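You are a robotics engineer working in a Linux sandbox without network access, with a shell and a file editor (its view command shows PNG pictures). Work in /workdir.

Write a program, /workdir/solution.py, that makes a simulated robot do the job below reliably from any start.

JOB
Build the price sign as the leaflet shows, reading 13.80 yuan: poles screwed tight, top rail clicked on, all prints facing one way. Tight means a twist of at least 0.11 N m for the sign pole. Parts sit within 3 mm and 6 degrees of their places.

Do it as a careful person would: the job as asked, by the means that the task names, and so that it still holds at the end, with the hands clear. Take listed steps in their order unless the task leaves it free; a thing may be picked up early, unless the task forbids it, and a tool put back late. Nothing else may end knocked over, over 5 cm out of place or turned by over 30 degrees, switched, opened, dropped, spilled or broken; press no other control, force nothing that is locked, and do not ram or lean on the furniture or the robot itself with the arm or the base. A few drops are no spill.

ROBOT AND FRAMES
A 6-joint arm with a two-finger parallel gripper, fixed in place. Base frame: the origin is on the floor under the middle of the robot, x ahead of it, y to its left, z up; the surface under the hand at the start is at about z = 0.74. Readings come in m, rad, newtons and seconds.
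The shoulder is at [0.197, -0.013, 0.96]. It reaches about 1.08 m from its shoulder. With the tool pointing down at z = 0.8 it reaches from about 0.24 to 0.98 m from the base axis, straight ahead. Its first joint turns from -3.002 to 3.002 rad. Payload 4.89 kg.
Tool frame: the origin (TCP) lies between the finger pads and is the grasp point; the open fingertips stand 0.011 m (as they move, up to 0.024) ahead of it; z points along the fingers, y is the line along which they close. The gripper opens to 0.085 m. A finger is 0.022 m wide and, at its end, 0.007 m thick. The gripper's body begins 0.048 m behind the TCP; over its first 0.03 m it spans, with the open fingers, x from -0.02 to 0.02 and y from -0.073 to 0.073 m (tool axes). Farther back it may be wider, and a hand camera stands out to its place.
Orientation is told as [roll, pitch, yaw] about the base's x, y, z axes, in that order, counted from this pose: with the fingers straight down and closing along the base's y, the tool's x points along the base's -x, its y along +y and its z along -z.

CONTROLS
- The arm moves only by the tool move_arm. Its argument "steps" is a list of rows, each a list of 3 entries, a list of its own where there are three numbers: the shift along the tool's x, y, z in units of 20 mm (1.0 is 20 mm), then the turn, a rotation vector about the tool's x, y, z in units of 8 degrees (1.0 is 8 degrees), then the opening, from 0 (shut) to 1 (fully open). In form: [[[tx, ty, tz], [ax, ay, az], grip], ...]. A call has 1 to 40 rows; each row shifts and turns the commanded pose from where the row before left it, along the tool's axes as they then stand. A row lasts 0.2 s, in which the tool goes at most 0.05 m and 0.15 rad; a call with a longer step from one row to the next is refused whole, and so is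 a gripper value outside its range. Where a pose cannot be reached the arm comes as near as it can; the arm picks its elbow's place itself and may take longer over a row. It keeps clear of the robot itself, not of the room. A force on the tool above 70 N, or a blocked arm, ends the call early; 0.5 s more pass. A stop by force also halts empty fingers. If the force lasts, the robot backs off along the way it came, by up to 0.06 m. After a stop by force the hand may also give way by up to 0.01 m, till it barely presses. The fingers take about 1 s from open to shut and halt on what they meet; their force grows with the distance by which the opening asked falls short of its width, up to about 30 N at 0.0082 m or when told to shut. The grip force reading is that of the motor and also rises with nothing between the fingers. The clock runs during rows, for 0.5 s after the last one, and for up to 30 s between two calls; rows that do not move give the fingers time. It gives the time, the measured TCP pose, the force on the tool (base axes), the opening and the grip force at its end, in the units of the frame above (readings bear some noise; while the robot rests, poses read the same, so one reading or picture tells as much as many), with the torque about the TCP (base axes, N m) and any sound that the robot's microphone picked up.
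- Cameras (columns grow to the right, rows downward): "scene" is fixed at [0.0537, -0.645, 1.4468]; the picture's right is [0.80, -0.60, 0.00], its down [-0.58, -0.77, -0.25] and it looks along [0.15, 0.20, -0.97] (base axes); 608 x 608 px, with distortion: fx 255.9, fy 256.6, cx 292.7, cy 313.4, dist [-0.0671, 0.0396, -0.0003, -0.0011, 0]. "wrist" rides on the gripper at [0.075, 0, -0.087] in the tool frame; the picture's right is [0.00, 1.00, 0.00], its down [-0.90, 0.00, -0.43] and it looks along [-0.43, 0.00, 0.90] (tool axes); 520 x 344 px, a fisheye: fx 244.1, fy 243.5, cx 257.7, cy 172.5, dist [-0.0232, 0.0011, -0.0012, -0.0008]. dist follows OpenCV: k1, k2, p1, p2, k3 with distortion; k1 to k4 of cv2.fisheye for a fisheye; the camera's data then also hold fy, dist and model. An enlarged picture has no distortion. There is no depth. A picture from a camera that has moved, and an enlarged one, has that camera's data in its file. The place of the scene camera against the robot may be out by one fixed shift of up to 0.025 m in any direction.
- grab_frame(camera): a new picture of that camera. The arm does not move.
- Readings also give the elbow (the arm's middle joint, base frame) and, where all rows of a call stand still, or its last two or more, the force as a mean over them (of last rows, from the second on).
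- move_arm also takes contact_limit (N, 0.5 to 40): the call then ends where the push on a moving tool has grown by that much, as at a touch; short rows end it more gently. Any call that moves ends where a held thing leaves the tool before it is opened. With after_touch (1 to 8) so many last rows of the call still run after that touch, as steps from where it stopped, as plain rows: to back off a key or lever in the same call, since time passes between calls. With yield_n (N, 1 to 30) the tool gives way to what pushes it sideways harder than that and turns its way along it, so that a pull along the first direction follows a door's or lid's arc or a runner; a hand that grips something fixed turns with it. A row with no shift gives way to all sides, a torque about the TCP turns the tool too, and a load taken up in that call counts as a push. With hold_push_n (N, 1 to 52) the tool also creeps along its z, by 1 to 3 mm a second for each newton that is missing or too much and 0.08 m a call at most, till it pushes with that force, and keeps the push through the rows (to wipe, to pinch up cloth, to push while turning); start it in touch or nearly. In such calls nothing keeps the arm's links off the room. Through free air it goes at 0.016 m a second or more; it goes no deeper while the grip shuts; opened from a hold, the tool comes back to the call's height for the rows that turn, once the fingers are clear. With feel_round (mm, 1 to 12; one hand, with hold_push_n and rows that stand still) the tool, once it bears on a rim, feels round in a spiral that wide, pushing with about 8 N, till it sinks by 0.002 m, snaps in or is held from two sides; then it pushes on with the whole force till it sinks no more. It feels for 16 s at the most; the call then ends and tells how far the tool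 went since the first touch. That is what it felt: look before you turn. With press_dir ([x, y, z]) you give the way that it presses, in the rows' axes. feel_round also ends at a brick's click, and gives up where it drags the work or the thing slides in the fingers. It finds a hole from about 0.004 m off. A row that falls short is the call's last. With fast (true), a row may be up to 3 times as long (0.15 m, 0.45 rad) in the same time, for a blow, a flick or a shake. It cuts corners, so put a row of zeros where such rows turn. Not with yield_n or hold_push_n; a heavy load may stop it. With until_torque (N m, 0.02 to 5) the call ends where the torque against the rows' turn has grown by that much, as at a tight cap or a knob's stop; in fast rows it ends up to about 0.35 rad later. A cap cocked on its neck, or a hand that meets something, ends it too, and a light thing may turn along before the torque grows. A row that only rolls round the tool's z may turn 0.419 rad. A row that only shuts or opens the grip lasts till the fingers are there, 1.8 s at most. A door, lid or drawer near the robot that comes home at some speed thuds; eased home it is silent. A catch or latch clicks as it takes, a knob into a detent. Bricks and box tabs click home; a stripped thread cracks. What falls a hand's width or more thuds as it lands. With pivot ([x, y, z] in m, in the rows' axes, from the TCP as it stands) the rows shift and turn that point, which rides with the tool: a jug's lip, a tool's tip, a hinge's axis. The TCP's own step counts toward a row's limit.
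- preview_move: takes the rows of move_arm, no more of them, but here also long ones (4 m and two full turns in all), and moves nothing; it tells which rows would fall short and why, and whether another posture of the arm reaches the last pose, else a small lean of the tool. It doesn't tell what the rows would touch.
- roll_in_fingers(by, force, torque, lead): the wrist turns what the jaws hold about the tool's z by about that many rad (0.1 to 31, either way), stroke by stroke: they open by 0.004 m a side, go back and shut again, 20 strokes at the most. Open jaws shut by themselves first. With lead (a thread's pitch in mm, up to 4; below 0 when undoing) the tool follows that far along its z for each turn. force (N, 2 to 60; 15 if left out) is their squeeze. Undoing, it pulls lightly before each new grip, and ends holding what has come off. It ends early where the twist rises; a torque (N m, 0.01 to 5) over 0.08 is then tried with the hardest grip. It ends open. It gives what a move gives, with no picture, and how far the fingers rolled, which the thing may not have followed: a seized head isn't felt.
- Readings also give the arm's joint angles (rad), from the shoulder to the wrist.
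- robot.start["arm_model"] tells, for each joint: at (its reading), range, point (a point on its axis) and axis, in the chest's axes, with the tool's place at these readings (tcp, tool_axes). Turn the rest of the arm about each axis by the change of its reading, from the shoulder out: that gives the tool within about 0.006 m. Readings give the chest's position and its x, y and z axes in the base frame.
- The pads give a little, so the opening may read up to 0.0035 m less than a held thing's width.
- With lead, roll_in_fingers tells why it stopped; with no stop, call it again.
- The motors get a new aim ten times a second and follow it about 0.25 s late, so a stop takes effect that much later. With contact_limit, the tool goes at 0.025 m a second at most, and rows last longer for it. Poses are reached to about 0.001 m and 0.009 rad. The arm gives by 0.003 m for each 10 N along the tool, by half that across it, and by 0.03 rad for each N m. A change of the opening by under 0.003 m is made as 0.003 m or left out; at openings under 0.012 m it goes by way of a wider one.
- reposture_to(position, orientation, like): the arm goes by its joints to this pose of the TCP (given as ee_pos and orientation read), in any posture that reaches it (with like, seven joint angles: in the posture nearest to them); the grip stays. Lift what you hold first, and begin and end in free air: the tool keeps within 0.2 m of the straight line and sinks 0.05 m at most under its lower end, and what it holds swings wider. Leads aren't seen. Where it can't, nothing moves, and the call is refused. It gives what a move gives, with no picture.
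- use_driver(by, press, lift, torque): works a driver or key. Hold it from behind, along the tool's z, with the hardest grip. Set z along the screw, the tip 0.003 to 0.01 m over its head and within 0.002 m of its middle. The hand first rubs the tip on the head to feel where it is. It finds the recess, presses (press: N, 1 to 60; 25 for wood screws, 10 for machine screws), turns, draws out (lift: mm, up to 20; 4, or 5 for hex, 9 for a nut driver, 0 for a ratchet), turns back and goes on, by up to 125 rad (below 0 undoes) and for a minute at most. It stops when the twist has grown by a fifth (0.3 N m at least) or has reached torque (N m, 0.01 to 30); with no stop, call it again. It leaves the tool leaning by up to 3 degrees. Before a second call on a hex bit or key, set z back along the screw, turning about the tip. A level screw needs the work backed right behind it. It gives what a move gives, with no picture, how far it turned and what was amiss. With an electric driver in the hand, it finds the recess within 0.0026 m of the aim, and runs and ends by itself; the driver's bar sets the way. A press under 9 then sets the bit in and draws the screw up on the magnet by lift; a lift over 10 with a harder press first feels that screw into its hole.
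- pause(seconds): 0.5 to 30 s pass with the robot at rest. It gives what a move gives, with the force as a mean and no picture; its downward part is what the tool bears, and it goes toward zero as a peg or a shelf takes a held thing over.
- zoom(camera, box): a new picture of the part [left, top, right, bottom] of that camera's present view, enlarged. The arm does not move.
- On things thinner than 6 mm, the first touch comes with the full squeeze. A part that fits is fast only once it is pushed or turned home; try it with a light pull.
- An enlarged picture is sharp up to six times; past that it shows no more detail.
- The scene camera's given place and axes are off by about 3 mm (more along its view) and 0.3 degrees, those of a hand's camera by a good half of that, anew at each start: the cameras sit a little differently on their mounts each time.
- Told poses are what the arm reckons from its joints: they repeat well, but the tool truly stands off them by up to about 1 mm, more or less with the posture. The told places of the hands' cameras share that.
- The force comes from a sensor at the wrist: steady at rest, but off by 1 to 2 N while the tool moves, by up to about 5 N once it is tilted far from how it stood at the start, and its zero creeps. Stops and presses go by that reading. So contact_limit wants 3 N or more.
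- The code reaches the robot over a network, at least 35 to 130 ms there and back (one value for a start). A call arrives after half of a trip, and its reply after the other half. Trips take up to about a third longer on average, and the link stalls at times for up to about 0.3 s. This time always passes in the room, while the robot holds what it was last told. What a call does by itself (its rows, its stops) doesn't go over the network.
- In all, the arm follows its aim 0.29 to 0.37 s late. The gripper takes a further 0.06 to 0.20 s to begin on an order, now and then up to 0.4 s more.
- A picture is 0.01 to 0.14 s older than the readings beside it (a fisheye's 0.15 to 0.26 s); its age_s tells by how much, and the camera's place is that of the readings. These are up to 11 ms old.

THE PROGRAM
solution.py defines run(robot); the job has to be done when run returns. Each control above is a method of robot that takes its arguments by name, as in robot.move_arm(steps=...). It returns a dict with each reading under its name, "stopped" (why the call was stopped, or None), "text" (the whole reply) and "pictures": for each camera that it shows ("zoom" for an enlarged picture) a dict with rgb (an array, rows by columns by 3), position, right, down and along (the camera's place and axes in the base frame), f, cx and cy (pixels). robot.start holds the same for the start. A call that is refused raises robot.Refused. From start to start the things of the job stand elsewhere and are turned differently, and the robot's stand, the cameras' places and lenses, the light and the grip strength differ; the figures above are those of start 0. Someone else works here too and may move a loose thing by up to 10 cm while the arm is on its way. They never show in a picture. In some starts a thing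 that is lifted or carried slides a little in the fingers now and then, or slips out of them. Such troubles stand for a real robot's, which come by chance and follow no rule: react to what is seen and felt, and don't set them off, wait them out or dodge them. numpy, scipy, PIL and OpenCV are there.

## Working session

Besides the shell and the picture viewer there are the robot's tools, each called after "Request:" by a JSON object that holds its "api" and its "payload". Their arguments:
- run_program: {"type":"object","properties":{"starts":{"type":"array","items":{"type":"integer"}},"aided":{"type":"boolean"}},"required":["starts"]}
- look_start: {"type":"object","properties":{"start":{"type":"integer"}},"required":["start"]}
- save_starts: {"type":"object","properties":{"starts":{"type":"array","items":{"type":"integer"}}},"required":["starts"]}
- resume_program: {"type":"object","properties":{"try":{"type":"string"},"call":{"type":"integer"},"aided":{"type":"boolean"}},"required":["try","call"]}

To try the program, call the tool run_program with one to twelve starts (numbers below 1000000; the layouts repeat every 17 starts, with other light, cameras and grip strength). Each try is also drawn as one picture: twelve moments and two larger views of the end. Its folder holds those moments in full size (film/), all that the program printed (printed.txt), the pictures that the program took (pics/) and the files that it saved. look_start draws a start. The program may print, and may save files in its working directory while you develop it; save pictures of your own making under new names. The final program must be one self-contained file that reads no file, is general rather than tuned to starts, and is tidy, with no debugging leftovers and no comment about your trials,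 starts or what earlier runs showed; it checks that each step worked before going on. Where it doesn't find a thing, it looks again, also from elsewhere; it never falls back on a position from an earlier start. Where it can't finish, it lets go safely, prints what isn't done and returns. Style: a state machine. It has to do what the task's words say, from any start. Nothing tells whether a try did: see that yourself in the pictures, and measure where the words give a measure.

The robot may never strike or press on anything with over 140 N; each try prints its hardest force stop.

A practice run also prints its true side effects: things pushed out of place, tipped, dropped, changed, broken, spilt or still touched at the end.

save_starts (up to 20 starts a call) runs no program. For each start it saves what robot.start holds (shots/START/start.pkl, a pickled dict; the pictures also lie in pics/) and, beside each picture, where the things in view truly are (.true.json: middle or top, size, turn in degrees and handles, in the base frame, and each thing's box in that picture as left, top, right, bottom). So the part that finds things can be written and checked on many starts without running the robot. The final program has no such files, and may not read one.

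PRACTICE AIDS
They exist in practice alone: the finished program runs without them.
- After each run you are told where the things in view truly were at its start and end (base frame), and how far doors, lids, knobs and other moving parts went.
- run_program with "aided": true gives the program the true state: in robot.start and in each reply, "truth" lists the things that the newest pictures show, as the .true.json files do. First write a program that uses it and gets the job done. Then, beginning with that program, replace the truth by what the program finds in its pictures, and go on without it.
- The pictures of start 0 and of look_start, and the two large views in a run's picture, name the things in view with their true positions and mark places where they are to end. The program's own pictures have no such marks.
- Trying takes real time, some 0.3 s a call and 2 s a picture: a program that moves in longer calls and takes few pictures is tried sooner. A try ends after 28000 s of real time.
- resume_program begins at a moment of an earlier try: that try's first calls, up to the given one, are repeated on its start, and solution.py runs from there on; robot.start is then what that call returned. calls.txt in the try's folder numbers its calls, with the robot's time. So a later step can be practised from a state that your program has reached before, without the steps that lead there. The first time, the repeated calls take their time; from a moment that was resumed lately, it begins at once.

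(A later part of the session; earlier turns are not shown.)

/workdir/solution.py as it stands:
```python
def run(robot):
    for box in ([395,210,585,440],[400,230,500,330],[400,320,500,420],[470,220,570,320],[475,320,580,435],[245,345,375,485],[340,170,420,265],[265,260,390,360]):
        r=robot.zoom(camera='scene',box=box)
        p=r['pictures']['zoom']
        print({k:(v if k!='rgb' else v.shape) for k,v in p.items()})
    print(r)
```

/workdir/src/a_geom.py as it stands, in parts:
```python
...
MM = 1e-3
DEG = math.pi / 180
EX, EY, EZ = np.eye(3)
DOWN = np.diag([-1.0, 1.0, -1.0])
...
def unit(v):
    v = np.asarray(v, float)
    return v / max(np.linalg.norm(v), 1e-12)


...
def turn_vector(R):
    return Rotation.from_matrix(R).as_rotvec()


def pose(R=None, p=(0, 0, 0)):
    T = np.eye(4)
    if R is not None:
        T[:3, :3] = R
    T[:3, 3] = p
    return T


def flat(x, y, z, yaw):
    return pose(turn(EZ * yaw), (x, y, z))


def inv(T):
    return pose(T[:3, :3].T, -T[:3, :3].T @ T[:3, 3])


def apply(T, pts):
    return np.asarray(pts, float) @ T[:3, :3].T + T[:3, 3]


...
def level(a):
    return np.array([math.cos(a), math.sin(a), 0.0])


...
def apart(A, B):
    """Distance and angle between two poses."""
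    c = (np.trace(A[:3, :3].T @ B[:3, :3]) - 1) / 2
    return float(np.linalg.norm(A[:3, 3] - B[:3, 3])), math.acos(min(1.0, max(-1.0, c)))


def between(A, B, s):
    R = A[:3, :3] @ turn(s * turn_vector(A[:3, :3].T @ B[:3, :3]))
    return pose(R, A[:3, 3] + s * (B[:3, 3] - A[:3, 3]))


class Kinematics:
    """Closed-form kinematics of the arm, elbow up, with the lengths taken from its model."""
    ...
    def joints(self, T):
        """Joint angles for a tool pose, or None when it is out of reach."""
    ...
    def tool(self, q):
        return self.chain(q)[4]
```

```bash
cd /workdir; cat > dev/mover.py <<'E'

def reading_pose(r):
    return pose(Rotation.from_euler('xyz', r['orientation']).as_matrix() @ DOWN, r['ee_pos'])

class M:
    def __init__(s, robot):
        s.robot=robot; s.r=robot.start; s.K=Kinematics(robot.start) if 'arm_model' in robot.start else None
        s.cmd=reading_pose(s.r); s.g=min(1,s.r['finger_gap']/0.085)
    @property
    def T(s): return reading_pose(s.r)
    def rows(s, path, g):
        out=[]; A=s.cmd
        for B in path:
            D=inv(A)@B
            out.append([(D[:3,3]/0.02).tolist(),(turn_vector(D[:3,:3])/(8*DEG)).tolist(),float(g)]); A=B
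        return out
    def run(s,path,g=None,**k):
        if g is not None: s.g=g
        for i in range(0,len(path),40):
            s.r=s.robot.move_arm(steps=s.rows(path[i:i+40],s.g),**k)
            s.cmd=path[i:i+40][-1]
            if s.r['stopped']:
                print('STOP',s.r['stopped']); s.cmd=s.T; break
        return s.r
    def line(s,T,g=None,step=0.04,**k):
        d,a=apart(s.cmd,T); n=max(1,int(math.ceil(max(d/step,a/0.13))))
        return s.run([between(s.cmd,T,(i+1)/n) for i in range(n)],g,**k)
    def joint(s,T,g=None):
        qa=s.K.joints(s.cmd); qb=s.K.joints(T)
        n=1
        while True:
            path=[s.K.tool(qa+(qb-qa)*(i+1)/n) for i in range(n)]
            ds=[apart(a,b) for a,b in zip([s.cmd]+path,path)]
            if max(d for d,a in ds)<0.045 and max(a for d,a in ds)<0.14: break
            n+=1
        return s.run(path,g)
    def grip(s,g): return s.run([s.cmd],g)
    def err(s):
        D=inv(s.cmd)@s.T
        return np.round(D[:3,3]*1000,2), np.round(turn_vector(D[:3,:3])*1000,1)

CAM=pose(np.column_stack([[0,1,0],unit([-0.9,0,-0.43]),unit([-0.43,0,0.9])]),[0.075,0,-0.087])
def view_pose(target,az,el,dist):
    """camera looks at target from azimuth az, angle el from vertical"""
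    d=-(level(az)*math.sin(el)+EZ*math.cos(el))
    right=level(az+math.pi/2)
    C=pose(np.column_stack([right,np.cross(d,right),d]),np.array(target)-d*dist)
    return C@inv(CAM)
E
cat > dev/x1.py <<'E'
def run(robot):
    np.set_printoptions(precision=4,suppress=True)
    m=M(robot)
    tr={t['name']:t for t in robot.start['truth']}
    first=True
    def look(target,az,el,dist,halves):
        nonlocal first
        T=view_pose(target,az*DEG,el*DEG,dist)
        q=m.K.joints(T)
        if q is None: print('unreach',target,az); return
        up=m.cmd.copy(); up[2,3]=max(up[2,3],0.93); m.line(up)
        up=T.copy(); up[2,3]=max(up[2,3],0.93); m.joint(up); r=m.line(T)
        if first: print(r['text'], r.keys(), r['pictures'].keys()); first=False
        print('at',target,az,el,m.err(),q,r['joint angles'],r['t'])
        for h in halves: robot.zoom(camera='wrist',box=[258-h,172-h,258+h,172+h])
    f=tr['price frame']; c=np.array(f['centre']); y=f['yaw']
    ax=level(y*DEG)
    for az in (y-90,y+90):
        look(c,az,25,0.28,[120])
        for u in (-0.09,0,0.09):
            look(c+ax*u,az,45,0.2,[60])
    for u in (-0.09,0,0.09):
        look(c+ax*u,y+90,0,0.22,[60])
E
cat > dev/mk.sh <<'E'
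#!/bin/bash
cd /workdir; cat "$@" > solution.py
E
chmod +x dev/mk.sh; dev/mk.sh src/a_geom.py dev/mover.py dev/x1.py
```

```text
(no output)
```

Request:
{"api": "run_program", "payload": {"starts": [0], "aided": true}}

```text
start 0: the program crashed; ended at 7 s after 5 calls; force stops 0; side effects: none; picture: runs/004_start0/film.png
truly, at the start (base frame, m): sign base middle [0.225, -0.522, 0.752], turned -162.0 degrees; price frame middle [-0.05, -0.689, 0.782], turned 57.0 degrees; yuan tile middle [0.485, -0.478, 0.781], turned -135.0 degrees; number one tile middle [0.599, -0.477, 0.781], turned -135.0 degrees; number three tile middle [0.598, -0.363, 0.781], turned -135.0 degrees; number eight tile middle [0.637, -0.438, 0.781], turned -135.0 degrees; number zero tile middle [0.523, -0.44, 0.781], turned -135.0 degrees; name card middle [0.108, -0.737, 0.782], turned -140.0 degrees; orange starburst middle [-0.015, -0.792, 0.795], turned -140.0 degrees; sign pole middle [0.116, -0.877, 0.751], turned 57.0 degrees; sign pole middle [0.294, -0.703, 0.751], turned 79.0 degrees; top rail middle [0.124, -0.803, 0.755], turned -135.0 degrees
truly, at the end (base frame, m): sign base middle [0.225, -0.522, 0.752], turned -162.0 degrees; price frame middle [-0.05, -0.689, 0.782], turned 57.0 degrees; yuan tile middle [0.485, -0.478, 0.781], turned -135.0 degrees; number one tile middle [0.599, -0.477, 0.781], turned -135.0 degrees; number three tile middle [0.598, -0.363, 0.781], turned -135.0 degrees; number eight tile middle [0.637, -0.438, 0.781], turned -135.0 degrees; number zero tile middle [0.523, -0.44, 0.781], turned -135.0 degrees; name card middle [0.108, -0.737, 0.782], turned -140.0 degrees; orange starburst middle [-0.015,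 -0.792, 0.795], turned -140.0 degrees; sign pole middle [0.294, -0.703, 0.751], turned 79.0 degrees; top rail middle [0.124, -0.803, 0.755], turned -135.0 degrees; card holder middle [0.061, -0.743, 0.756], turned -140.0 degrees
t: 5.5
ee_pos: [0.0327, -0.7429, 0.9231]
orientation: [-0.004, 0.88, -0.581]
ft_force: [-2.4, -1.8, 0.2]
ft_torque: [0.13, -0.24, -0.32]
finger_gap: 0.0853
grasp_force: 0.1
joint angles: [-1.576, 1.056, 0.0, 0.611, 1.087, 2.276, -0.778]
elbow: [0.065, -0.3699, 1.1691]
joints allow a turn about the tool's z of: [3.84, -2.269]
chest position: [0.0001, -0.0, 0.9599]
chest axes: [[1.0, 0.0, 0.0], [0.0, 1.0, 0.0], [0.0, 0.0, 1.0]] dict_keys(['stopped', 'text', 't', 'ee_pos', 'orientation', 'ft_force', 'ft_torque', 'finger_gap', 'grasp_force', 'joint angles', 'elbow', "joints allow a turn about the tool's z of", 'chest position', 'chest axes', 'truth', 'pictures']) dict_keys([])
at [-0.05  -0.689  0.782] -33.0 25 (array([ 0.49, -0.16, -0.25]), array([ 0.1, -2. ,  3.2])) [-1.5761  1.0573  0.6092  1.0857  2.278  -0.7804] [-1.576, 1.056, 0.0, 0.611, 1.087, 2.276, -0.778] 5.5
unreach [-0.099  -0.7645  0.782 ] -33.0
Traceback (most recent call last):
  File "solution.py", line 211, in run
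    look(c+ax*u,az,45,0.2,[60])
    ~~~~^^^^^^^^^^^^^^^^^^^^^^^
  File "solution.py", line 202, in look
    up=T.copy(); up[2,3]=max(up[2,3],0.93); m.joint(up); r=m.line(T)
                                            ~~~~~~~^^^^
  File "solution.py", line 174, in joint
    path=[s.K.tool(qa+(qb-qa)*(i+1)/n) for i in range(n)]
                       ~~^~~
TypeError: unsupported operand type(s) for -: 'NoneType' and 'float'
```

```bash
cd /workdir; cat > dev/x1.py <<'E'
def run(robot):
    np.set_printoptions(precision=4,suppress=True)
    m=M(robot)
    tr={t['name']:t for t in robot.start['truth']}
    n=[0]
    def look(name,target,az,el,dist,halves):
        T=view_pose(target,az*DEG,el*DEG,dist)
        up=T.copy(); up[2,3]=max(up[2,3],0.93)
        q=m.K.joints(T); q2=m.K.joints(up)
        if q is None or q2 is None or q2[2]<0.3 or abs(q[5])>3 or abs(q2[5])>3: print('unreach',name,target,az); return
        u=m.cmd.copy(); u[2,3]=max(u[2,3],0.93); m.line(u)
        m.joint(up); r=m.line(T)
        for h in halves:
            robot.zoom(camera='wrist',box=[258-h,172-h,258+h,172+h]); n[0]+=1
        print(n[0],name,'at',target,az,el,m.err(),r['t'])
    f=tr['price frame']; c=np.array(f['centre']); y=f['yaw']
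    ax=level(y*DEG)
    for az in (y-90,y+90):
        look('frame',c,az,45,0.28,[120])
        for u in (-0.09,0,0.09):
            look('frame',c+ax*u,az,50,0.2,[60])
    for u in (-0.09,0,0.09):
        look('frametop',c+ax*u,y-90,0,0.22,[60])
    f=tr['orange starburst']; c=np.array(f['centre']); y=f['yaw']
    for az in (y-90,y+90):
        look('star',c,az,55,0.22,[60])
    f=tr['name card']; c=np.array(f['centre']); y=f['yaw']
    for az in (y-90,y+90):
        look('card',c,az,50,0.24,[100])
    f=tr['yuan tile']; c=np.array(f['centre']); y=f['yaw']
    for az in (y-90,y+90,y):
        look('yuan',c,az,50,0.2,[50])
    f=tr['sign base']; c=np.array(f['centre']); y=f['yaw']
    look('stud',c+level(y*DEG)*0.065,y+90,50,0.2,[30])
    look('stud',c+level(y*DEG)*0.065,y-90,50,0.2,[30])
E
dev/mk.sh src/a_geom.py dev/mover.py dev/x1.py
cat > dev/mont.py <<'E'
import sys,glob
from PIL import Image, ImageDraw
out=sys.argv[1]; cols=int(sys.argv[2]); size=int(sys.argv[3]); fs=sys.argv[4:]
ims=[Image.open(f).convert('RGB') for f in fs]
hs=[int(m.height*size/m.width) for m in ims]; H=max(hs)
W=Image.new('RGB',(cols*size,H*((len(ims)+cols-1)//cols)))
for i,(m,f) in enumerate(zip(ims,fs)):
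    m=m.resize((size,hs[i]),Image.LANCZOS); ImageDraw.Draw(m).text((3,3),f.split('/')[-1][:-4],fill=(255,255,0),font_size=14)
    W.paste(m,((i%cols)*size,(i//cols)*H))
W.save(out)
E
```

```text
(no output)
```

Request:
{"api": "run_program", "payload": {"starts": [9], "aided": true}}

```text
start 9: the program ran to its end; ended at 42 s after 24 calls; force stops 0; side effects: none; picture: runs/005_start9/film.png
truly, at the start (base frame, m): sign base middle [0.588, 0.139, 0.752], turned -126.0 degrees; price frame middle [0.845, -0.136, 0.782], turned -103.0 degrees; yuan tile middle [0.684, 0.37, 0.781], turned -84.0 degrees; number one tile middle [0.755, 0.459, 0.781], turned -84.0 degrees; number three tile middle [0.667, 0.531, 0.781], turned -84.0 degrees; number eight tile middle [0.749, 0.513, 0.781], turned -84.0 degrees; number zero tile middle [0.678, 0.424, 0.781], turned -84.0 degrees; name card middle [0.568, -0.1, 0.782], turned -84.0 degrees; orange starburst middle [0.545, -0.233, 0.795], turned -84.0 degrees; sign pole middle [0.887, -0.171, 0.751], turned 123.0 degrees; sign pole middle [0.766, 0.035, 0.751], turned 130.0 degrees; top rail middle [0.722, -0.214, 0.751], turned 80.0 degrees; card holder middle [0.547, -0.142, 0.756], turned -84.0 degrees; number five tile middle [0.761, 0.406, 0.781], turned -84.0 degrees; number seven tile middle [0.673, 0.478, 0.781], turned -84.0 degrees; tile holder middle [0.716, 0.455, 0.754], turned -84.0 degrees
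truly, at the end (base frame, m): sign base middle [0.588, 0.139, 0.752], turned -126.0 degrees; price frame middle [0.845, -0.136, 0.782], turned -103.0 degrees; yuan tile middle [0.684, 0.37, 0.781], turned -84.0 degrees; number one tile middle [0.755, 0.459, 0.781], turned -84.0 degrees; number three tile middle [0.667, 0.531, 0.781], turned -84.0 degrees; number eight tile middle [0.749, 0.513, 0.781], turned -84.0 degrees; number zero tile middle [0.678, 0.424, 0.781], turned -84.0 degrees; name card middle [0.568, -0.1, 0.782], turned -84.0 degrees; orange starburst middle [0.545, -0.233, 0.795], turned -84.0 degrees; sign pole middle [0.887, -0.171, 0.751], turned 123.0 degrees; sign pole middle [0.766, 0.035, 0.751], turned 130.0 degrees; top rail middle [0.722, -0.214, 0.751], turned 80.0 degrees; card holder middle [0.547, -0.142, 0.756], turned -84.0 degrees
unreach frame [ 0.845 -0.136  0.782] -193.0
unreach frame [ 0.8652 -0.0483  0.782 ] -193.0
unreach frame [ 0.845 -0.136  0.782] -193.0
unreach frame [ 0.8248 -0.2237  0.782 ] -193.0
unreach frame [ 0.845 -0.136  0.782] -13.0
unreach frame [ 0.8652 -0.0483  0.782 ] -13.0
unreach frame [ 0.845 -0.136  0.782] -13.0
unreach frame [ 0.8248 -0.2237  0.782 ] -13.0
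unreach frametop [ 0.8652 -0.0483  0.782 ] -193.0
unreach frametop [ 0.845 -0.136  0.782] -193.0
1 frametop at [ 0.8248 -0.2237  0.782 ] -193.0 0 (array([-0.07,  0.3 ,  0.15]), array([ 2.1,  2.3, -0.3])) 7.4
2 star at [ 0.545 -0.233  0.795] -174.0 55 (array([ 0.44, -0.59, -0.37]), array([-2.1,  2.4,  0.8])) 13.2
unreach star [ 0.545 -0.233  0.795] 6.0
3 card at [ 0.568 -0.1    0.782] -174.0 50 (array([ 45.65,  94.11, -25.95]), array([ 6.9, 56.6,  0.2])) 16.6
unreach card [ 0.568 -0.1    0.782] 6.0
unreach yuan [0.684 0.37  0.781] -174.0
unreach yuan [0.684 0.37  0.781] 6.0
4 yuan at [0.684 0.37  0.781] -84.0 50 (array([  40.71,  -16.14, -105.2 ]), array([ -5.5,   5. , -51.9])) 24.8
5 stud at [0.5498 0.0864 0.752 ] -36.0 50 (array([ 46.08, -76.38, -65.95]), array([ -2. , -37.4, -41.6])) 30.9
6 stud at [0.5498 0.0864 0.752 ] -216.0 50 (array([97.12, 79.2 , 27.81]), array([18.1, 37.6, 34.2])) 42.4
```

```bash
cd /workdir; ls runs; cat runs/005_start9/printed.txt; cat runs/005_start9/pics/001_zoom.json
```

```text
002_start1
003_start0
004_start0
005_start9
unreach frame [ 0.845 -0.136  0.782] -193.0
unreach frame [ 0.8652 -0.0483  0.782 ] -193.0
unreach frame [ 0.845 -0.136  0.782] -193.0
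unreach frame [ 0.8248 -0.2237  0.782 ] -193.0
unreach frame [ 0.845 -0.136  0.782] -13.0
unreach frame [ 0.8652 -0.0483  0.782 ] -13.0
unreach frame [ 0.845 -0.136  0.782] -13.0
unreach frame [ 0.8248 -0.2237  0.782 ] -13.0
unreach frametop [ 0.8652 -0.0483  0.782 ] -193.0
unreach frametop [ 0.845 -0.136  0.782] -193.0
1 frametop at [ 0.8248 -0.2237  0.782 ] -193.0 0 (array([-0.07,  0.3 ,  0.15]), array([ 2.1,  2.3, -0.3])) 7.4
2 star at [ 0.545 -0.233  0.795] -174.0 55 (array([ 0.44, -0.59, -0.37]), array([-2.1,  2.4,  0.8])) 13.2
unreach star [ 0.545 -0.233  0.795] 6.0
3 card at [ 0.568 -0.1    0.782] -174.0 50 (array([ 45.65,  94.11, -25.95]), array([ 6.9, 56.6,  0.2])) 16.6
unreach card [ 0.568 -0.1    0.782] 6.0
unreach yuan [0.684 0.37  0.781] -174.0
unreach yuan [0.684 0.37  0.781] 6.0
4 yuan at [0.684 0.37  0.781] -84.0 50 (array([  40.71,  -16.14, -105.2 ]), array([ -5.5,   5. , -51.9])) 24.8
5 stud at [0.5498 0.0864 0.752 ] -36.0 50 (array([ 46.08, -76.38, -65.95]), array([ -2. , -37.4, -41.6])) 30.9
6 stud at [0.5498 0.0864 0.752 ] -216.0 50 (array([97.12, 79.2 , 27.81]), array([18.1, 37.6, 34.2])) 42.4cat: runs/005_start9/pics/001_zoom.json: No such file or directory
```

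```bash
cd /workdir; cat runs/005_start9/calls.txt; ls runs/005_start9/pics; sed -i 's/right=level(az+math.pi\/2)/right=level(az-math.pi\/2)/' dev/mover.py; python3 - <<'E'
import re
s=open('/workdir/dev/mover.py').read()
s=s.replace("""            if s.r['stopped']:
""","""            if apart(s.cmd,s.T)[0]>0.004 and not s.r['stopped']: print('SHORT',s.r['text']); s.cmd=s.T
            if s.r['stopped']:
""")
open('/workdir/dev/mover.py','w').write(s)
E
dev/mk.sh src/a_geom.py dev/mover.py dev/x1.py
```

```text
1 0.9 s move_arm
2 6.5 s move_arm
3 7.4 s move_arm
4 7.5 s zoom
5 8.3 s move_arm
6 12.0 s move_arm
7 13.2 s move_arm
8 13.3 s zoom
9 14.6 s move_arm
10 15.6 s move_arm
11 16.6 s move_arm
12 16.6 s zoom
13 18.2 s move_arm
14 23.5 s move_arm
15 24.8 s move_arm
16 24.8 s zoom
17 26.2 s move_arm
18 29.3 s move_arm
19 30.9 s move_arm
20 31.0 s zoom
21 32.6 s move_arm
22 40.9 s move_arm
23 42.4 s move_arm
24 42.5 s zoom
000_scene.json
000_scene.png
000_wrist.json
000_wrist.png
005_zoom.json
005_zoom.png
010_zoom.json
010_zoom.png
014_zoom.json
014_zoom.png
020_zoom.json
020_zoom.png
025_zoom.json
025_zoom.png
030_zoom.json
030_zoom.png
```

Request:
{"api": "run_program", "payload": {"starts": [9], "aided": true}}

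```text
start 9: the program ran to its end; ended at 77 s after 52 calls; force stops 0; side effects: none; picture: runs/006_start9/film.png
truly, at the start (base frame, m): sign base middle [0.588, 0.139, 0.752], turned -126.0 degrees; price frame middle [0.845, -0.136, 0.782], turned -103.0 degrees; yuan tile middle [0.684, 0.37, 0.781], turned -84.0 degrees; number one tile middle [0.755, 0.459, 0.781], turned -84.0 degrees; number three tile middle [0.667, 0.531, 0.781], turned -84.0 degrees; number eight tile middle [0.749, 0.513, 0.781], turned -84.0 degrees; number zero tile middle [0.678, 0.424, 0.781], turned -84.0 degrees; name card middle [0.568, -0.1, 0.782], turned -84.0 degrees; orange starburst middle [0.545, -0.233, 0.795], turned -84.0 degrees; sign pole middle [0.887, -0.171, 0.751], turned 123.0 degrees; sign pole middle [0.766, 0.035, 0.751], turned 130.0 degrees; top rail middle [0.722, -0.214, 0.751], turned 80.0 degrees; card holder middle [0.547, -0.142, 0.756], turned -84.0 degrees; number five tile middle [0.761, 0.406, 0.781], turned -84.0 degrees; number seven tile middle [0.673, 0.478, 0.781], turned -84.0 degrees; tile holder middle [0.716, 0.455, 0.754], turned -84.0 degrees
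truly, at the end (base frame, m): sign base middle [0.588, 0.139, 0.752], turned -126.0 degrees; price frame middle [0.845, -0.136, 0.782], turned -103.0 degrees; yuan tile middle [0.684, 0.37, 0.781], turned -84.0 degrees; number one tile middle [0.755, 0.459, 0.781], turned -84.0 degrees; number three tile middle [0.667, 0.531, 0.781], turned -84.0 degrees; number eight tile middle [0.749, 0.513, 0.781], turned -84.0 degrees; number zero tile middle [0.678, 0.424, 0.781], turned -84.0 degrees; name card middle [0.568, -0.1, 0.782], turned -84.0 degrees; orange starburst middle [0.545, -0.233, 0.795], turned -84.0 degrees; sign pole middle [0.887, -0.171, 0.751], turned 123.0 degrees; sign pole middle [0.766, 0.035, 0.751], turned 130.0 degrees; top rail middle [0.722, -0.214, 0.751], turned 80.0 degrees; card holder middle [0.547, -0.142, 0.756], turned -84.0 degrees; number five tile middle [0.761, 0.406, 0.781], turned -84.0 degrees; number seven tile middle [0.673, 0.478, 0.781], turned -84.0 degrees; tile holder middle [0.716, 0.455, 0.754], turned -84.0 degrees
1 frame at [ 0.845 -0.136  0.782] -193.0 45 (array([ 0.15, -0.08, -0.53]), array([0. , 0.7, 0.1])) 5.4
2 frame at [ 0.8652 -0.0483  0.782 ] -193.0 50 (array([-0.28, -0.24,  0.05]), array([ 0.5, -0. ,  1. ])) 8.7
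3 frame at [ 0.845 -0.136  0.782] -193.0 50 (array([ 0.06, -0.48,  0.55]), array([ 0.5, -0. ,  1. ])) 12.1
4 frame at [ 0.8248 -0.2237  0.782 ] -193.0 50 (array([ 0.34, -1.  ,  0.09]), array([ 0.9, -1. ,  1.9])) 15.5
unreach frame [ 0.845 -0.136  0.782] -13.0
unreach frame [ 0.8652 -0.0483  0.782 ] -13.0
unreach frame [ 0.845 -0.136  0.782] -13.0
unreach frame [ 0.8248 -0.2237  0.782 ] -13.0
unreach frametop [ 0.8652 -0.0483  0.782 ] -193.0
unreach frametop [ 0.845 -0.136  0.782] -193.0
unreach frametop [ 0.8248 -0.2237  0.782 ] -193.0
5 star at [ 0.545 -0.233  0.795] -174.0 55 (array([ 0.05,  0.16, -0.23]), array([-1.7,  1.2,  4.1])) 20.1
6 star at [ 0.545 -0.233  0.795] 6.0 55 (array([-0.1 ,  0.62,  0.21]), array([ 2.6, -0.8, -2.5])) 28.4
7 card at [ 0.568 -0.1    0.782] -174.0 50 (array([ 0.1 , -0.17, -0.01]), array([-0.1, -2. , -0.3])) 36.5
8 card at [ 0.568 -0.1    0.782] 6.0 50 (array([0.16, 0.12, 0.19]), array([-0.8,  3. , -1.7])) 44.3
9 yuan at [0.684 0.37  0.781] -174.0 50 (array([-0.25, -0.45,  0.91]), array([ 1.5, -2. , -1.2])) 51.8
10 yuan at [0.684 0.37  0.781] 6.0 50 (array([ 0.35,  0.36, -0.24]), array([-1.9, -2. ,  0.1])) 59.4
11 yuan at [0.684 0.37  0.781] -84.0 50 (array([ 0.41, -0.46,  0.17]), array([2.2, 1. , 0.5])) 64.6
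12 stud at [0.5498 0.0864 0.752 ] -36.0 50 (array([ 0.43,  0.26, -0.5 ]), array([-0.7, -1. , -1.6])) 69.0
13 stud at [0.5498 0.0864 0.752 ] -216.0 50 (array([-0.35, -0.67, -0.25]), array([ 2.9, -4. , -0.3])) 77.3
```

```bash
cd /workdir; python3 dev/mont.py pics/m.png 4 440 runs/006_start9/pics/*zoom.png; python3 -c "
from PIL import Image;import glob
for f in sorted(glob.glob('/workdir/runs/006_start9/pics/*zoom.png'))[:3]: print(Image.open(f).size, open(f[:-3]+'json').read())"
```

```text
(520, 520) {"position": [0.6523, -0.0914, 0.9805], "right": [0.2252, 0.9743, 0.0005], "down": [0.6897, -0.1598, 0.7063], "along": [0.6882, -0.1588, -0.7079], "f": 432.1, "cx": 259.0, "cy": 261.2, "age_s": 0.187}
(520, 520) {"position": [0.7164, -0.0134, 0.9103], "right": [0.2275, 0.9738, 0.001], "down": [0.6249, -0.1468, 0.7668], "along": [0.7468, -0.1738, -0.642], "f": 1009.0, "cx": 258.7, "cy": 262.0, "age_s": 0.184}
(520, 520) {"position": [0.6958, -0.1015, 0.9097], "right": [0.2278, 0.9737, 0.0011], "down": [0.625, -0.1471, 0.7666], "along": [0.7467, -0.1739, -0.6421], "f": 1009.0, "cx": 258.7, "cy": 262.0, "age_s": 0.193}
```

View /workdir/pics/m.png

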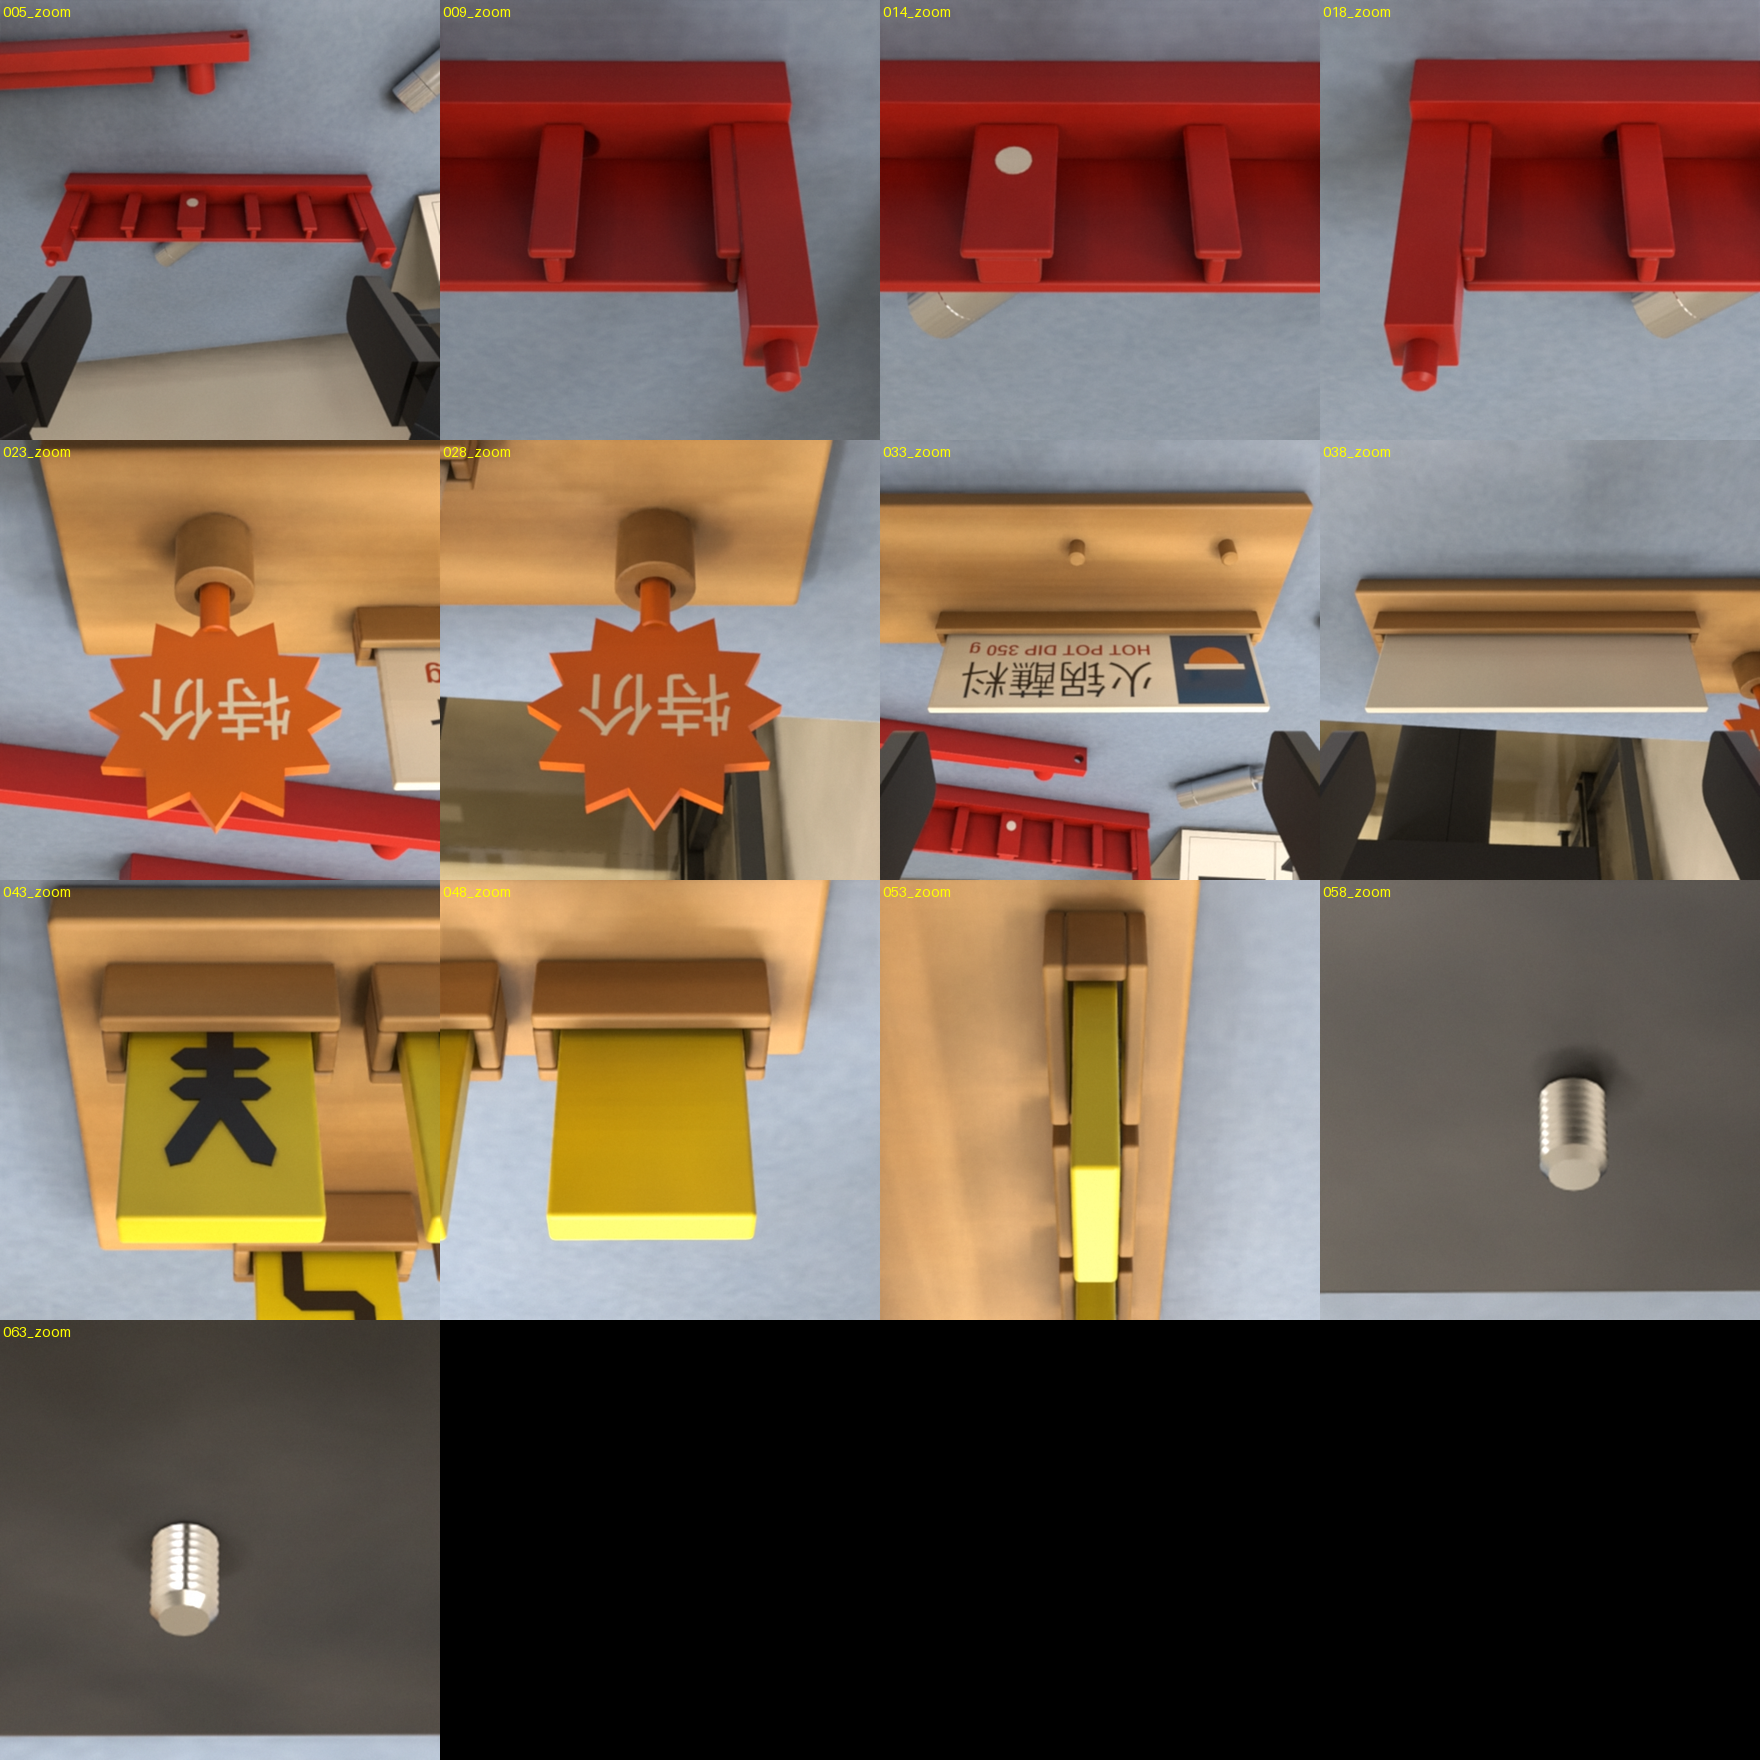

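```bash
cd /workdir; cat > dev/x2.py <<'E'
def run(robot):
    np.set_printoptions(precision=4,suppress=True)
    m=M(robot)
    tr={t['name']:t for t in robot.start['truth']}
    n=[0]
    def look(name,target,az,el,dist,halves):
        T=view_pose(target,az*DEG,el*DEG,dist)
        up=T.copy(); up[2,3]=max(up[2,3],0.93)
        q=m.K.joints(T); q2=m.K.joints(up)
        if q is None or q2 is None or q2[2]<0.3 or abs(q[5])>3 or abs(q2[5])>3: print('unreach',name,target,az); return
        u=m.cmd.copy(); u[2,3]=max(u[2,3],0.93); m.line(u)
        m.joint(up); r=m.line(T)
        for h in halves:
            robot.zoom(camera='wrist',box=[258-h,172-h,258+h,172+h]); n[0]+=1
        print(n[0],name,'at',target,az,el)
    f=tr['price frame']; c=np.array(f['centre']); y=f['yaw']
    ax=level(y*DEG)
    for u in (-0.09,-0.03,0.03,0.09):
        look('frametop',c+ax*u,y-90,0,0.20,[50])
    look('frame',c,y+90,45,0.28,[120])
    look('frame',c,y,40,0.28,[100])
    look('frame',c,y-90,60,0.28,[120])
    f=tr['top rail']; c=np.array(f['centre']); y=f['yaw']
    ax=level(y*DEG)
    for u in (-0.09,0.09):
        look('railtop',c+ax*u,y-90,0,0.22,[45])
        look('railside',c+ax*u,y+90,45,0.22,[45])
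    f=[t for t in robot.start['truth'] if t['name']=='sign pole'][1]; c=np.array(f['centre']); y=f['yaw']
    look('pole',c,y+90,5,0.2,[70])
    look('pole',c,y,50,0.2,[50])
    look('pole',c,y+180,50,0.2,[50])
    look('pole',c,y+90,50,0.2,[70])
    look('pole',c,y-90,50,0.2,[70])
    u=m.cmd.copy(); u[2,3]=max(u[2,3],0.93); m.line(u)
    for g in (1,0.5,0.25,0.1,0):
        m.grip(g); print(g,m.r['finger_gap'],m.r['grasp_force'],m.r['t']); robot.grab_frame(camera='wrist'); robot.zoom(camera='wrist',box=[138,100,378,340])
E
dev/mk.sh src/a_geom.py dev/mover.py dev/x2.py
```

```text
(no output)
```

Request:
{"api": "run_program", "payload": {"starts": [16], "aided": true}}

```text
start 16: the program ran to its end; ended at 79 s after 56 calls; force stops 0; side effects: none; picture: runs/007_start16/film.png
truly, at the start (base frame, m): sign base middle [0.501, 0.495, 0.752], turned 153.0 degrees; price frame middle [0.819, 0.296, 0.782], turned -20.0 degrees; yuan tile middle [0.288, 0.553, 0.781], turned -45.0 degrees; number one tile middle [0.287, 0.667, 0.781], turned -45.0 degrees; number three tile middle [0.173, 0.668, 0.781], turned -45.0 degrees; number eight tile middle [0.249, 0.705, 0.781], turned -45.0 degrees; number zero tile middle [0.25, 0.591, 0.781], turned -45.0 degrees; name card middle [0.573, 0.21, 0.782], turned -54.0 degrees; orange starburst middle [0.619, 0.083, 0.795], turned -54.0 degrees; sign pole middle [0.704, 0.09, 0.751], turned 179.0 degrees; sign pole middle [0.37, 0.362, 0.751], turned -154.0 degrees; top rail middle [0.662, 0.226, 0.755], turned -53.0 degrees; number five tile middle [0.325, 0.629, 0.781], turned -45.0 degrees; number seven tile middle [0.211, 0.629, 0.781], turned -45.0 degrees; tile holder middle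 [0.259, 0.639, 0.754], turned -45.0 degrees
truly, at the end (base frame, m): sign base middle [0.501, 0.495, 0.752], turned 153.0 degrees; price frame middle [0.819, 0.296, 0.782], turned -20.0 degrees; yuan tile middle [0.288, 0.553, 0.781], turned -45.0 degrees; number one tile middle [0.287, 0.667, 0.781], turned -45.0 degrees; number three tile middle [0.173, 0.668, 0.781], turned -45.0 degrees; number eight tile middle [0.249, 0.705, 0.781], turned -45.0 degrees; number zero tile middle [0.25, 0.591, 0.781], turned -45.0 degrees; name card middle [0.573, 0.21, 0.782], turned -54.0 degrees; orange starburst middle [0.619, 0.083, 0.795], turned -54.0 degrees; sign pole middle [0.704, 0.09, 0.751], turned 179.0 degrees; sign pole middle [0.37, 0.362, 0.751], turned -154.0 degrees; top rail middle [0.662, 0.226, 0.755], turned -53.0 degrees; number five tile middle [0.325, 0.629, 0.781], turned -45.0 degrees; number seven tile middle [0.211, 0.629, 0.781], turned -45.0 degrees; tile holder middle [0.259, 0.639, 0.754], turned -45.0 degrees; card holder middle [0.576, 0.163, 0.756], turned -54.0 degrees
1 frametop at [0.7344 0.3268 0.782 ] -110.0 0
unreach frametop [0.7908 0.3063 0.782 ] -110.0
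unreach frametop [0.8472 0.2857 0.782 ] -110.0
unreach frametop [0.9036 0.2652 0.782 ] -110.0
unreach frame [0.819 0.296 0.782] 70.0
unreach frame [0.819 0.296 0.782] -20.0
2 frame at [0.819 0.296 0.782] -110.0 60
3 railtop at [0.6078 0.2979 0.755 ] -143.0 0
4 railside at [0.6078 0.2979 0.755 ] 37.0 45
5 railtop at [0.7162 0.1541 0.755 ] -143.0 0
6 railside at [0.7162 0.1541 0.755 ] 37.0 45
7 pole at [0.37  0.362 0.751] -64.0 5
8 pole at [0.37  0.362 0.751] -154.0 50
unreach pole [0.37  0.362 0.751] 26.0
9 pole at [0.37  0.362 0.751] -64.0 50
10 pole at [0.37  0.362 0.751] -244.0 50
1 0.0853 0.0 72.2
0.5 0.0425 0.0 73.9
0.25 0.0211 0.0 75.7
0.1 0.0084 0.1 77.2
0 0.0 30.7 78.5
```

```bash
cd /workdir; python3 dev/mont.py pics/m.png 4 440 $(ls runs/007_start16/pics/*zoom.png | head -16)
```

```text
(no output)
```

View /workdir/pics/m.png

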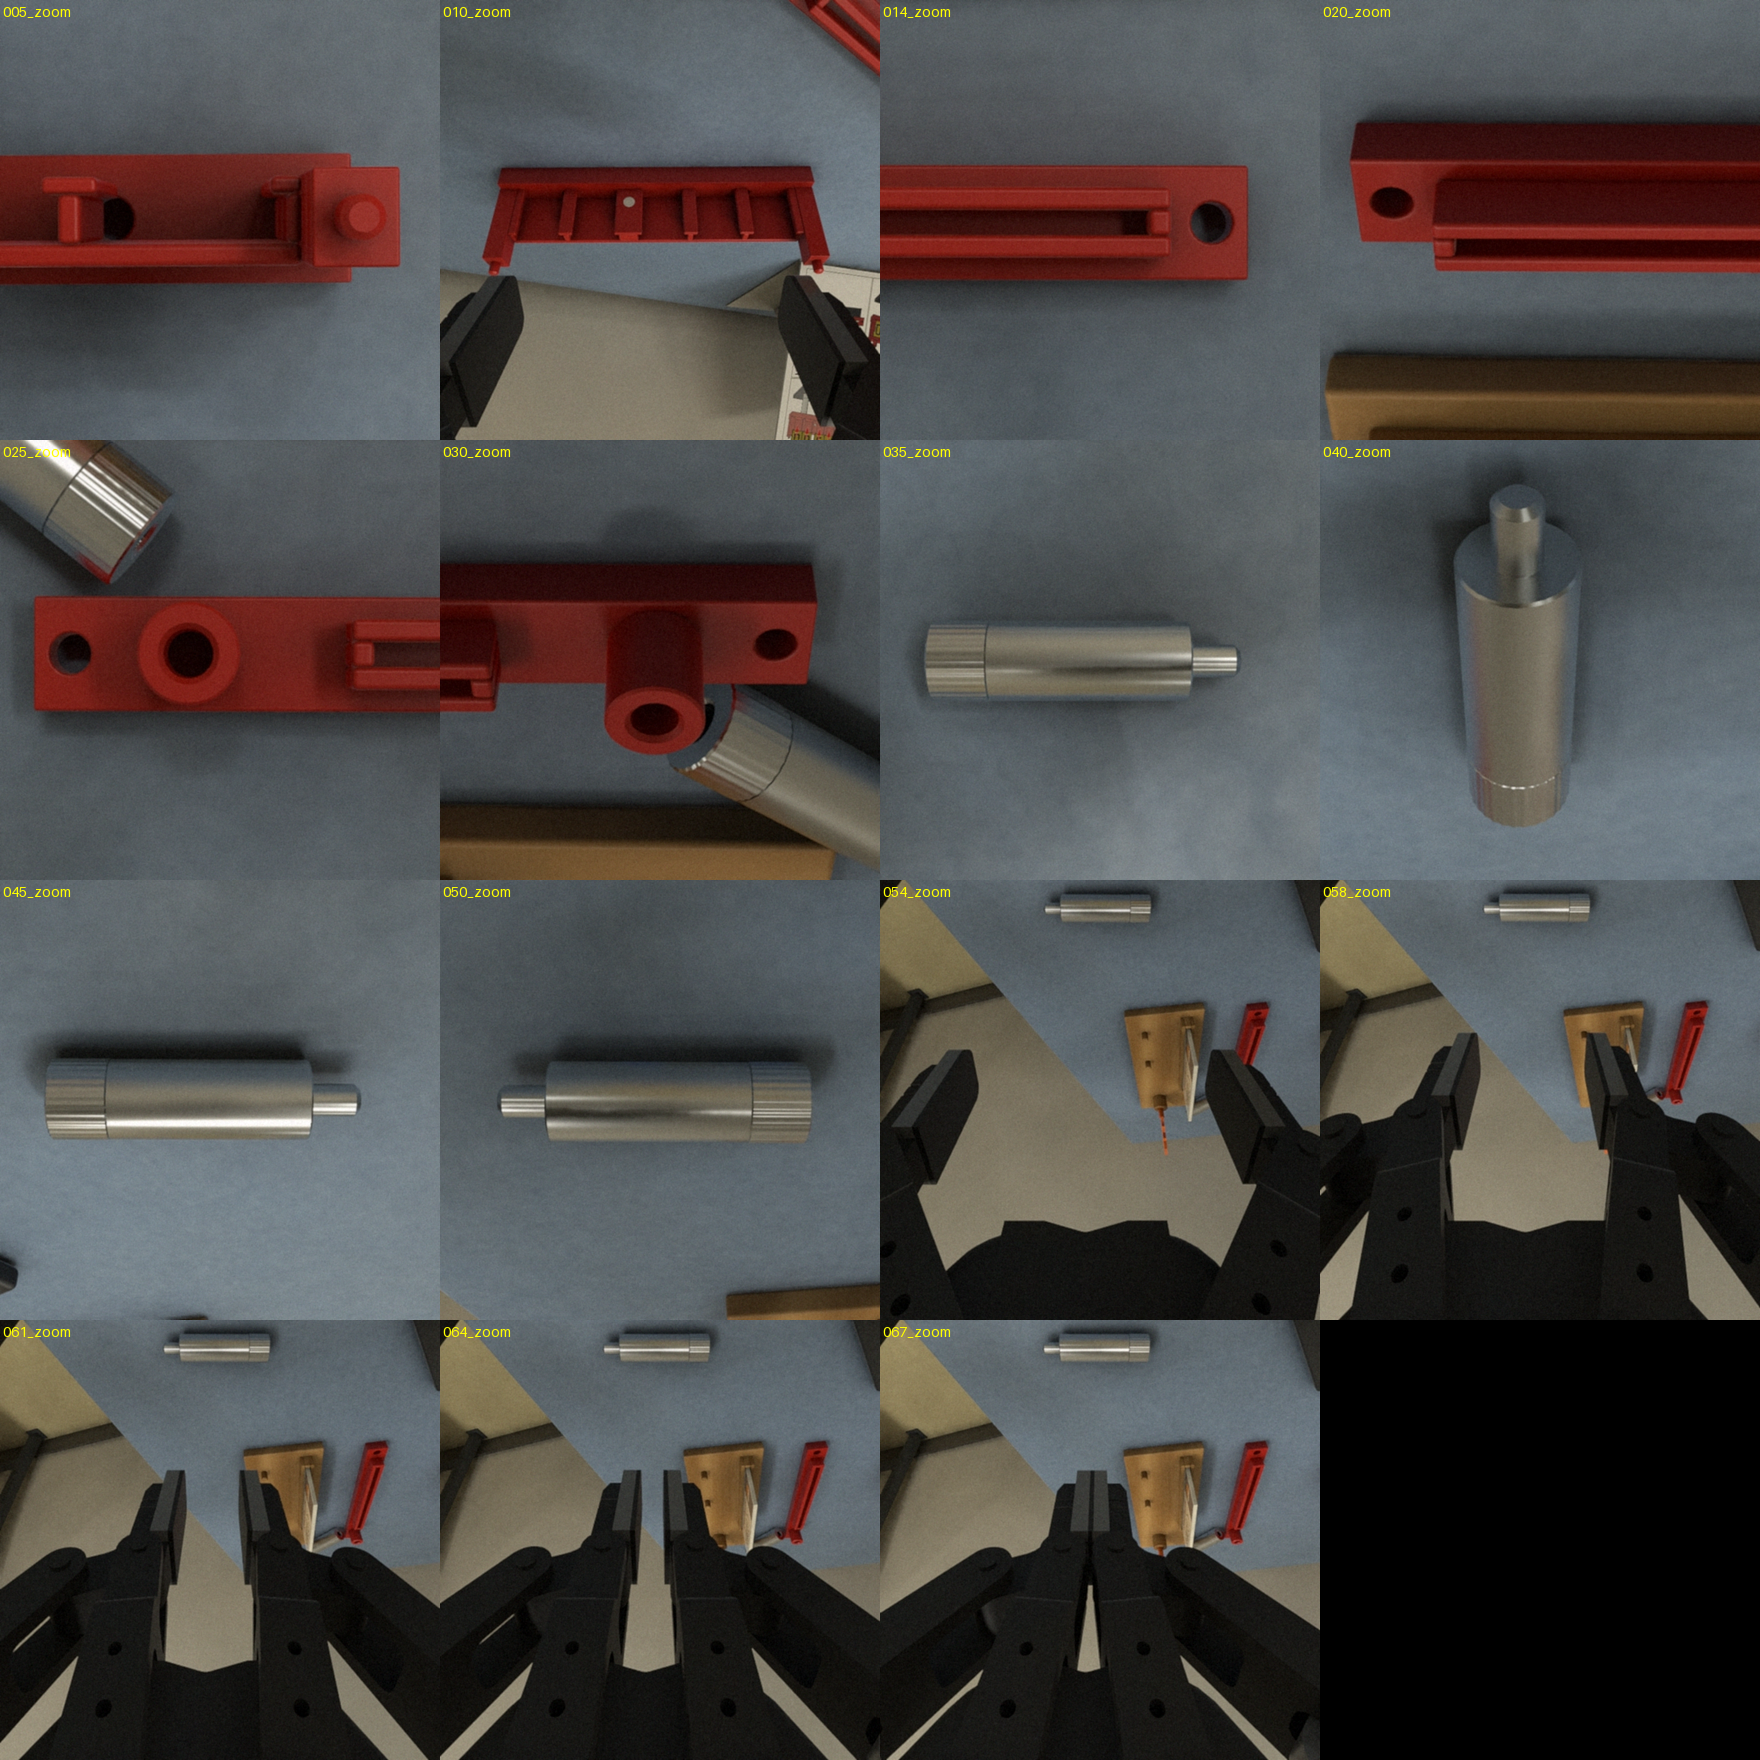

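```bash
cd /workdir; cat > dev/pics.py <<'E'
import json,sys,glob,pickle
import numpy as np, cv2
from PIL import Image
sys.path.insert(0,'/workdir/src')
from a_geom import *
np.set_printoptions(precision=4,suppress=True,linewidth=160)
def load(f):
    f=f[:-4] if f.endswith('.png') else f
    d=json.load(open(f+'.json')); d={k:(np.array(v) if isinstance(v,list) else v) for k,v in d.items()}
    d['rgb']=np.array(Image.open(f+'.png').convert('RGB')); return d
def proj(d,P):
    R=np.column_stack([d['right'],d['down'],d['along']]); c=(P-d['position'])@R
    return np.stack([d['f']*c[...,0]/c[...,2]+d['cx'],d['f']*c[...,1]/c[...,2]+d['cy']],-1)
def ortho(d,T,plane,val,ur,vr,s=8,gain=1.0):
    u=np.arange(ur[0],ur[1],1/s); v=np.arange(vr[1],vr[0],-1/s)
    U,V=np.meshgrid(u,v); W=np.full_like(U,val)
    P={'z':(U,V,W),'y':(U,W,V),'x':(W,U,V)}[plane]
    uv=proj(d,apply(T,np.stack(P,-1)*MM)).astype(np.float32)
    im=cv2.remap(d['rgb'],uv[...,0],uv[...,1],cv2.INTER_CUBIC)
    im=np.clip(im*gain,0,255).astype(np.uint8)
    for a in range(int(np.ceil(ur[0]/2))*2,int(ur[1]),2):
        x=int((a-ur[0])*s); cv2.line(im,(x,0),(x,12 if a%10==0 else 5),(255,255,255),1)
        if a%10==0: cv2.putText(im,str(a),(x+2,24),0,0.4,(255,255,0),1)
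    for a in range(int(np.ceil(vr[0]/2))*2,int(vr[1]),2):
        y=int((vr[1]-a)*s); cv2.line(im,(0,y),(12 if a%10==0 else 5,y),(255,255,255),1)
        if a%10==0: cv2.putText(im,str(a),(14,y+4),0,0.4,(255,255,0),1)
    return im
def stack(ims,f,axis=0):
    if axis==0:
        w=max(i.shape[1] for i in ims); ims=[np.pad(i,((0,4),(0,w-i.shape[1]),(0,0))) for i in ims]
    else:
        h=max(i.shape[0] for i in ims); ims=[np.pad(i,((0,h-i.shape[0]),(0,4),(0,0))) for i in ims]
    o=np.concatenate(ims,axis)
    if f: Image.fromarray(o).save(f)
    return o
E
python3 - <<'E'
import sys; sys.path.insert(0,'/workdir/dev')
from pics import *
T=flat(0.845,-0.136,0.74,-103*DEG)
r='/workdir/runs/006_start9/pics/'
a=[ortho(load(r+f),T,'y',-8,(u-55,u+55),(-10,95),5,1.4) for f,u in(('009_zoom',-85),('014_zoom',0),('018_zoom',85))]
T2=flat(0.819,0.296,0.74,-20*DEG); r2='/workdir/runs/007_start16/pics/'
b=[ortho(load(r2+'005_zoom'),T2,'z',z,(-130,-55),(-22,22),7,1.6) for z in (16,56,74)]
T3=flat(0.662,0.226,0.74,-53*DEG)
c=[ortho(load(r2+f),T3,'z',z,(u,u+75),(-18,18),7,1.6) for f,u,z in (('014_zoom',-128,13),('025_zoom',52,13),('025_zoom',52,31))]
stack([stack(a,None,1),stack(b,None,1),stack(c,None,1)],'/workdir/pics/m.png')
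E
```

```text
(no output)
```

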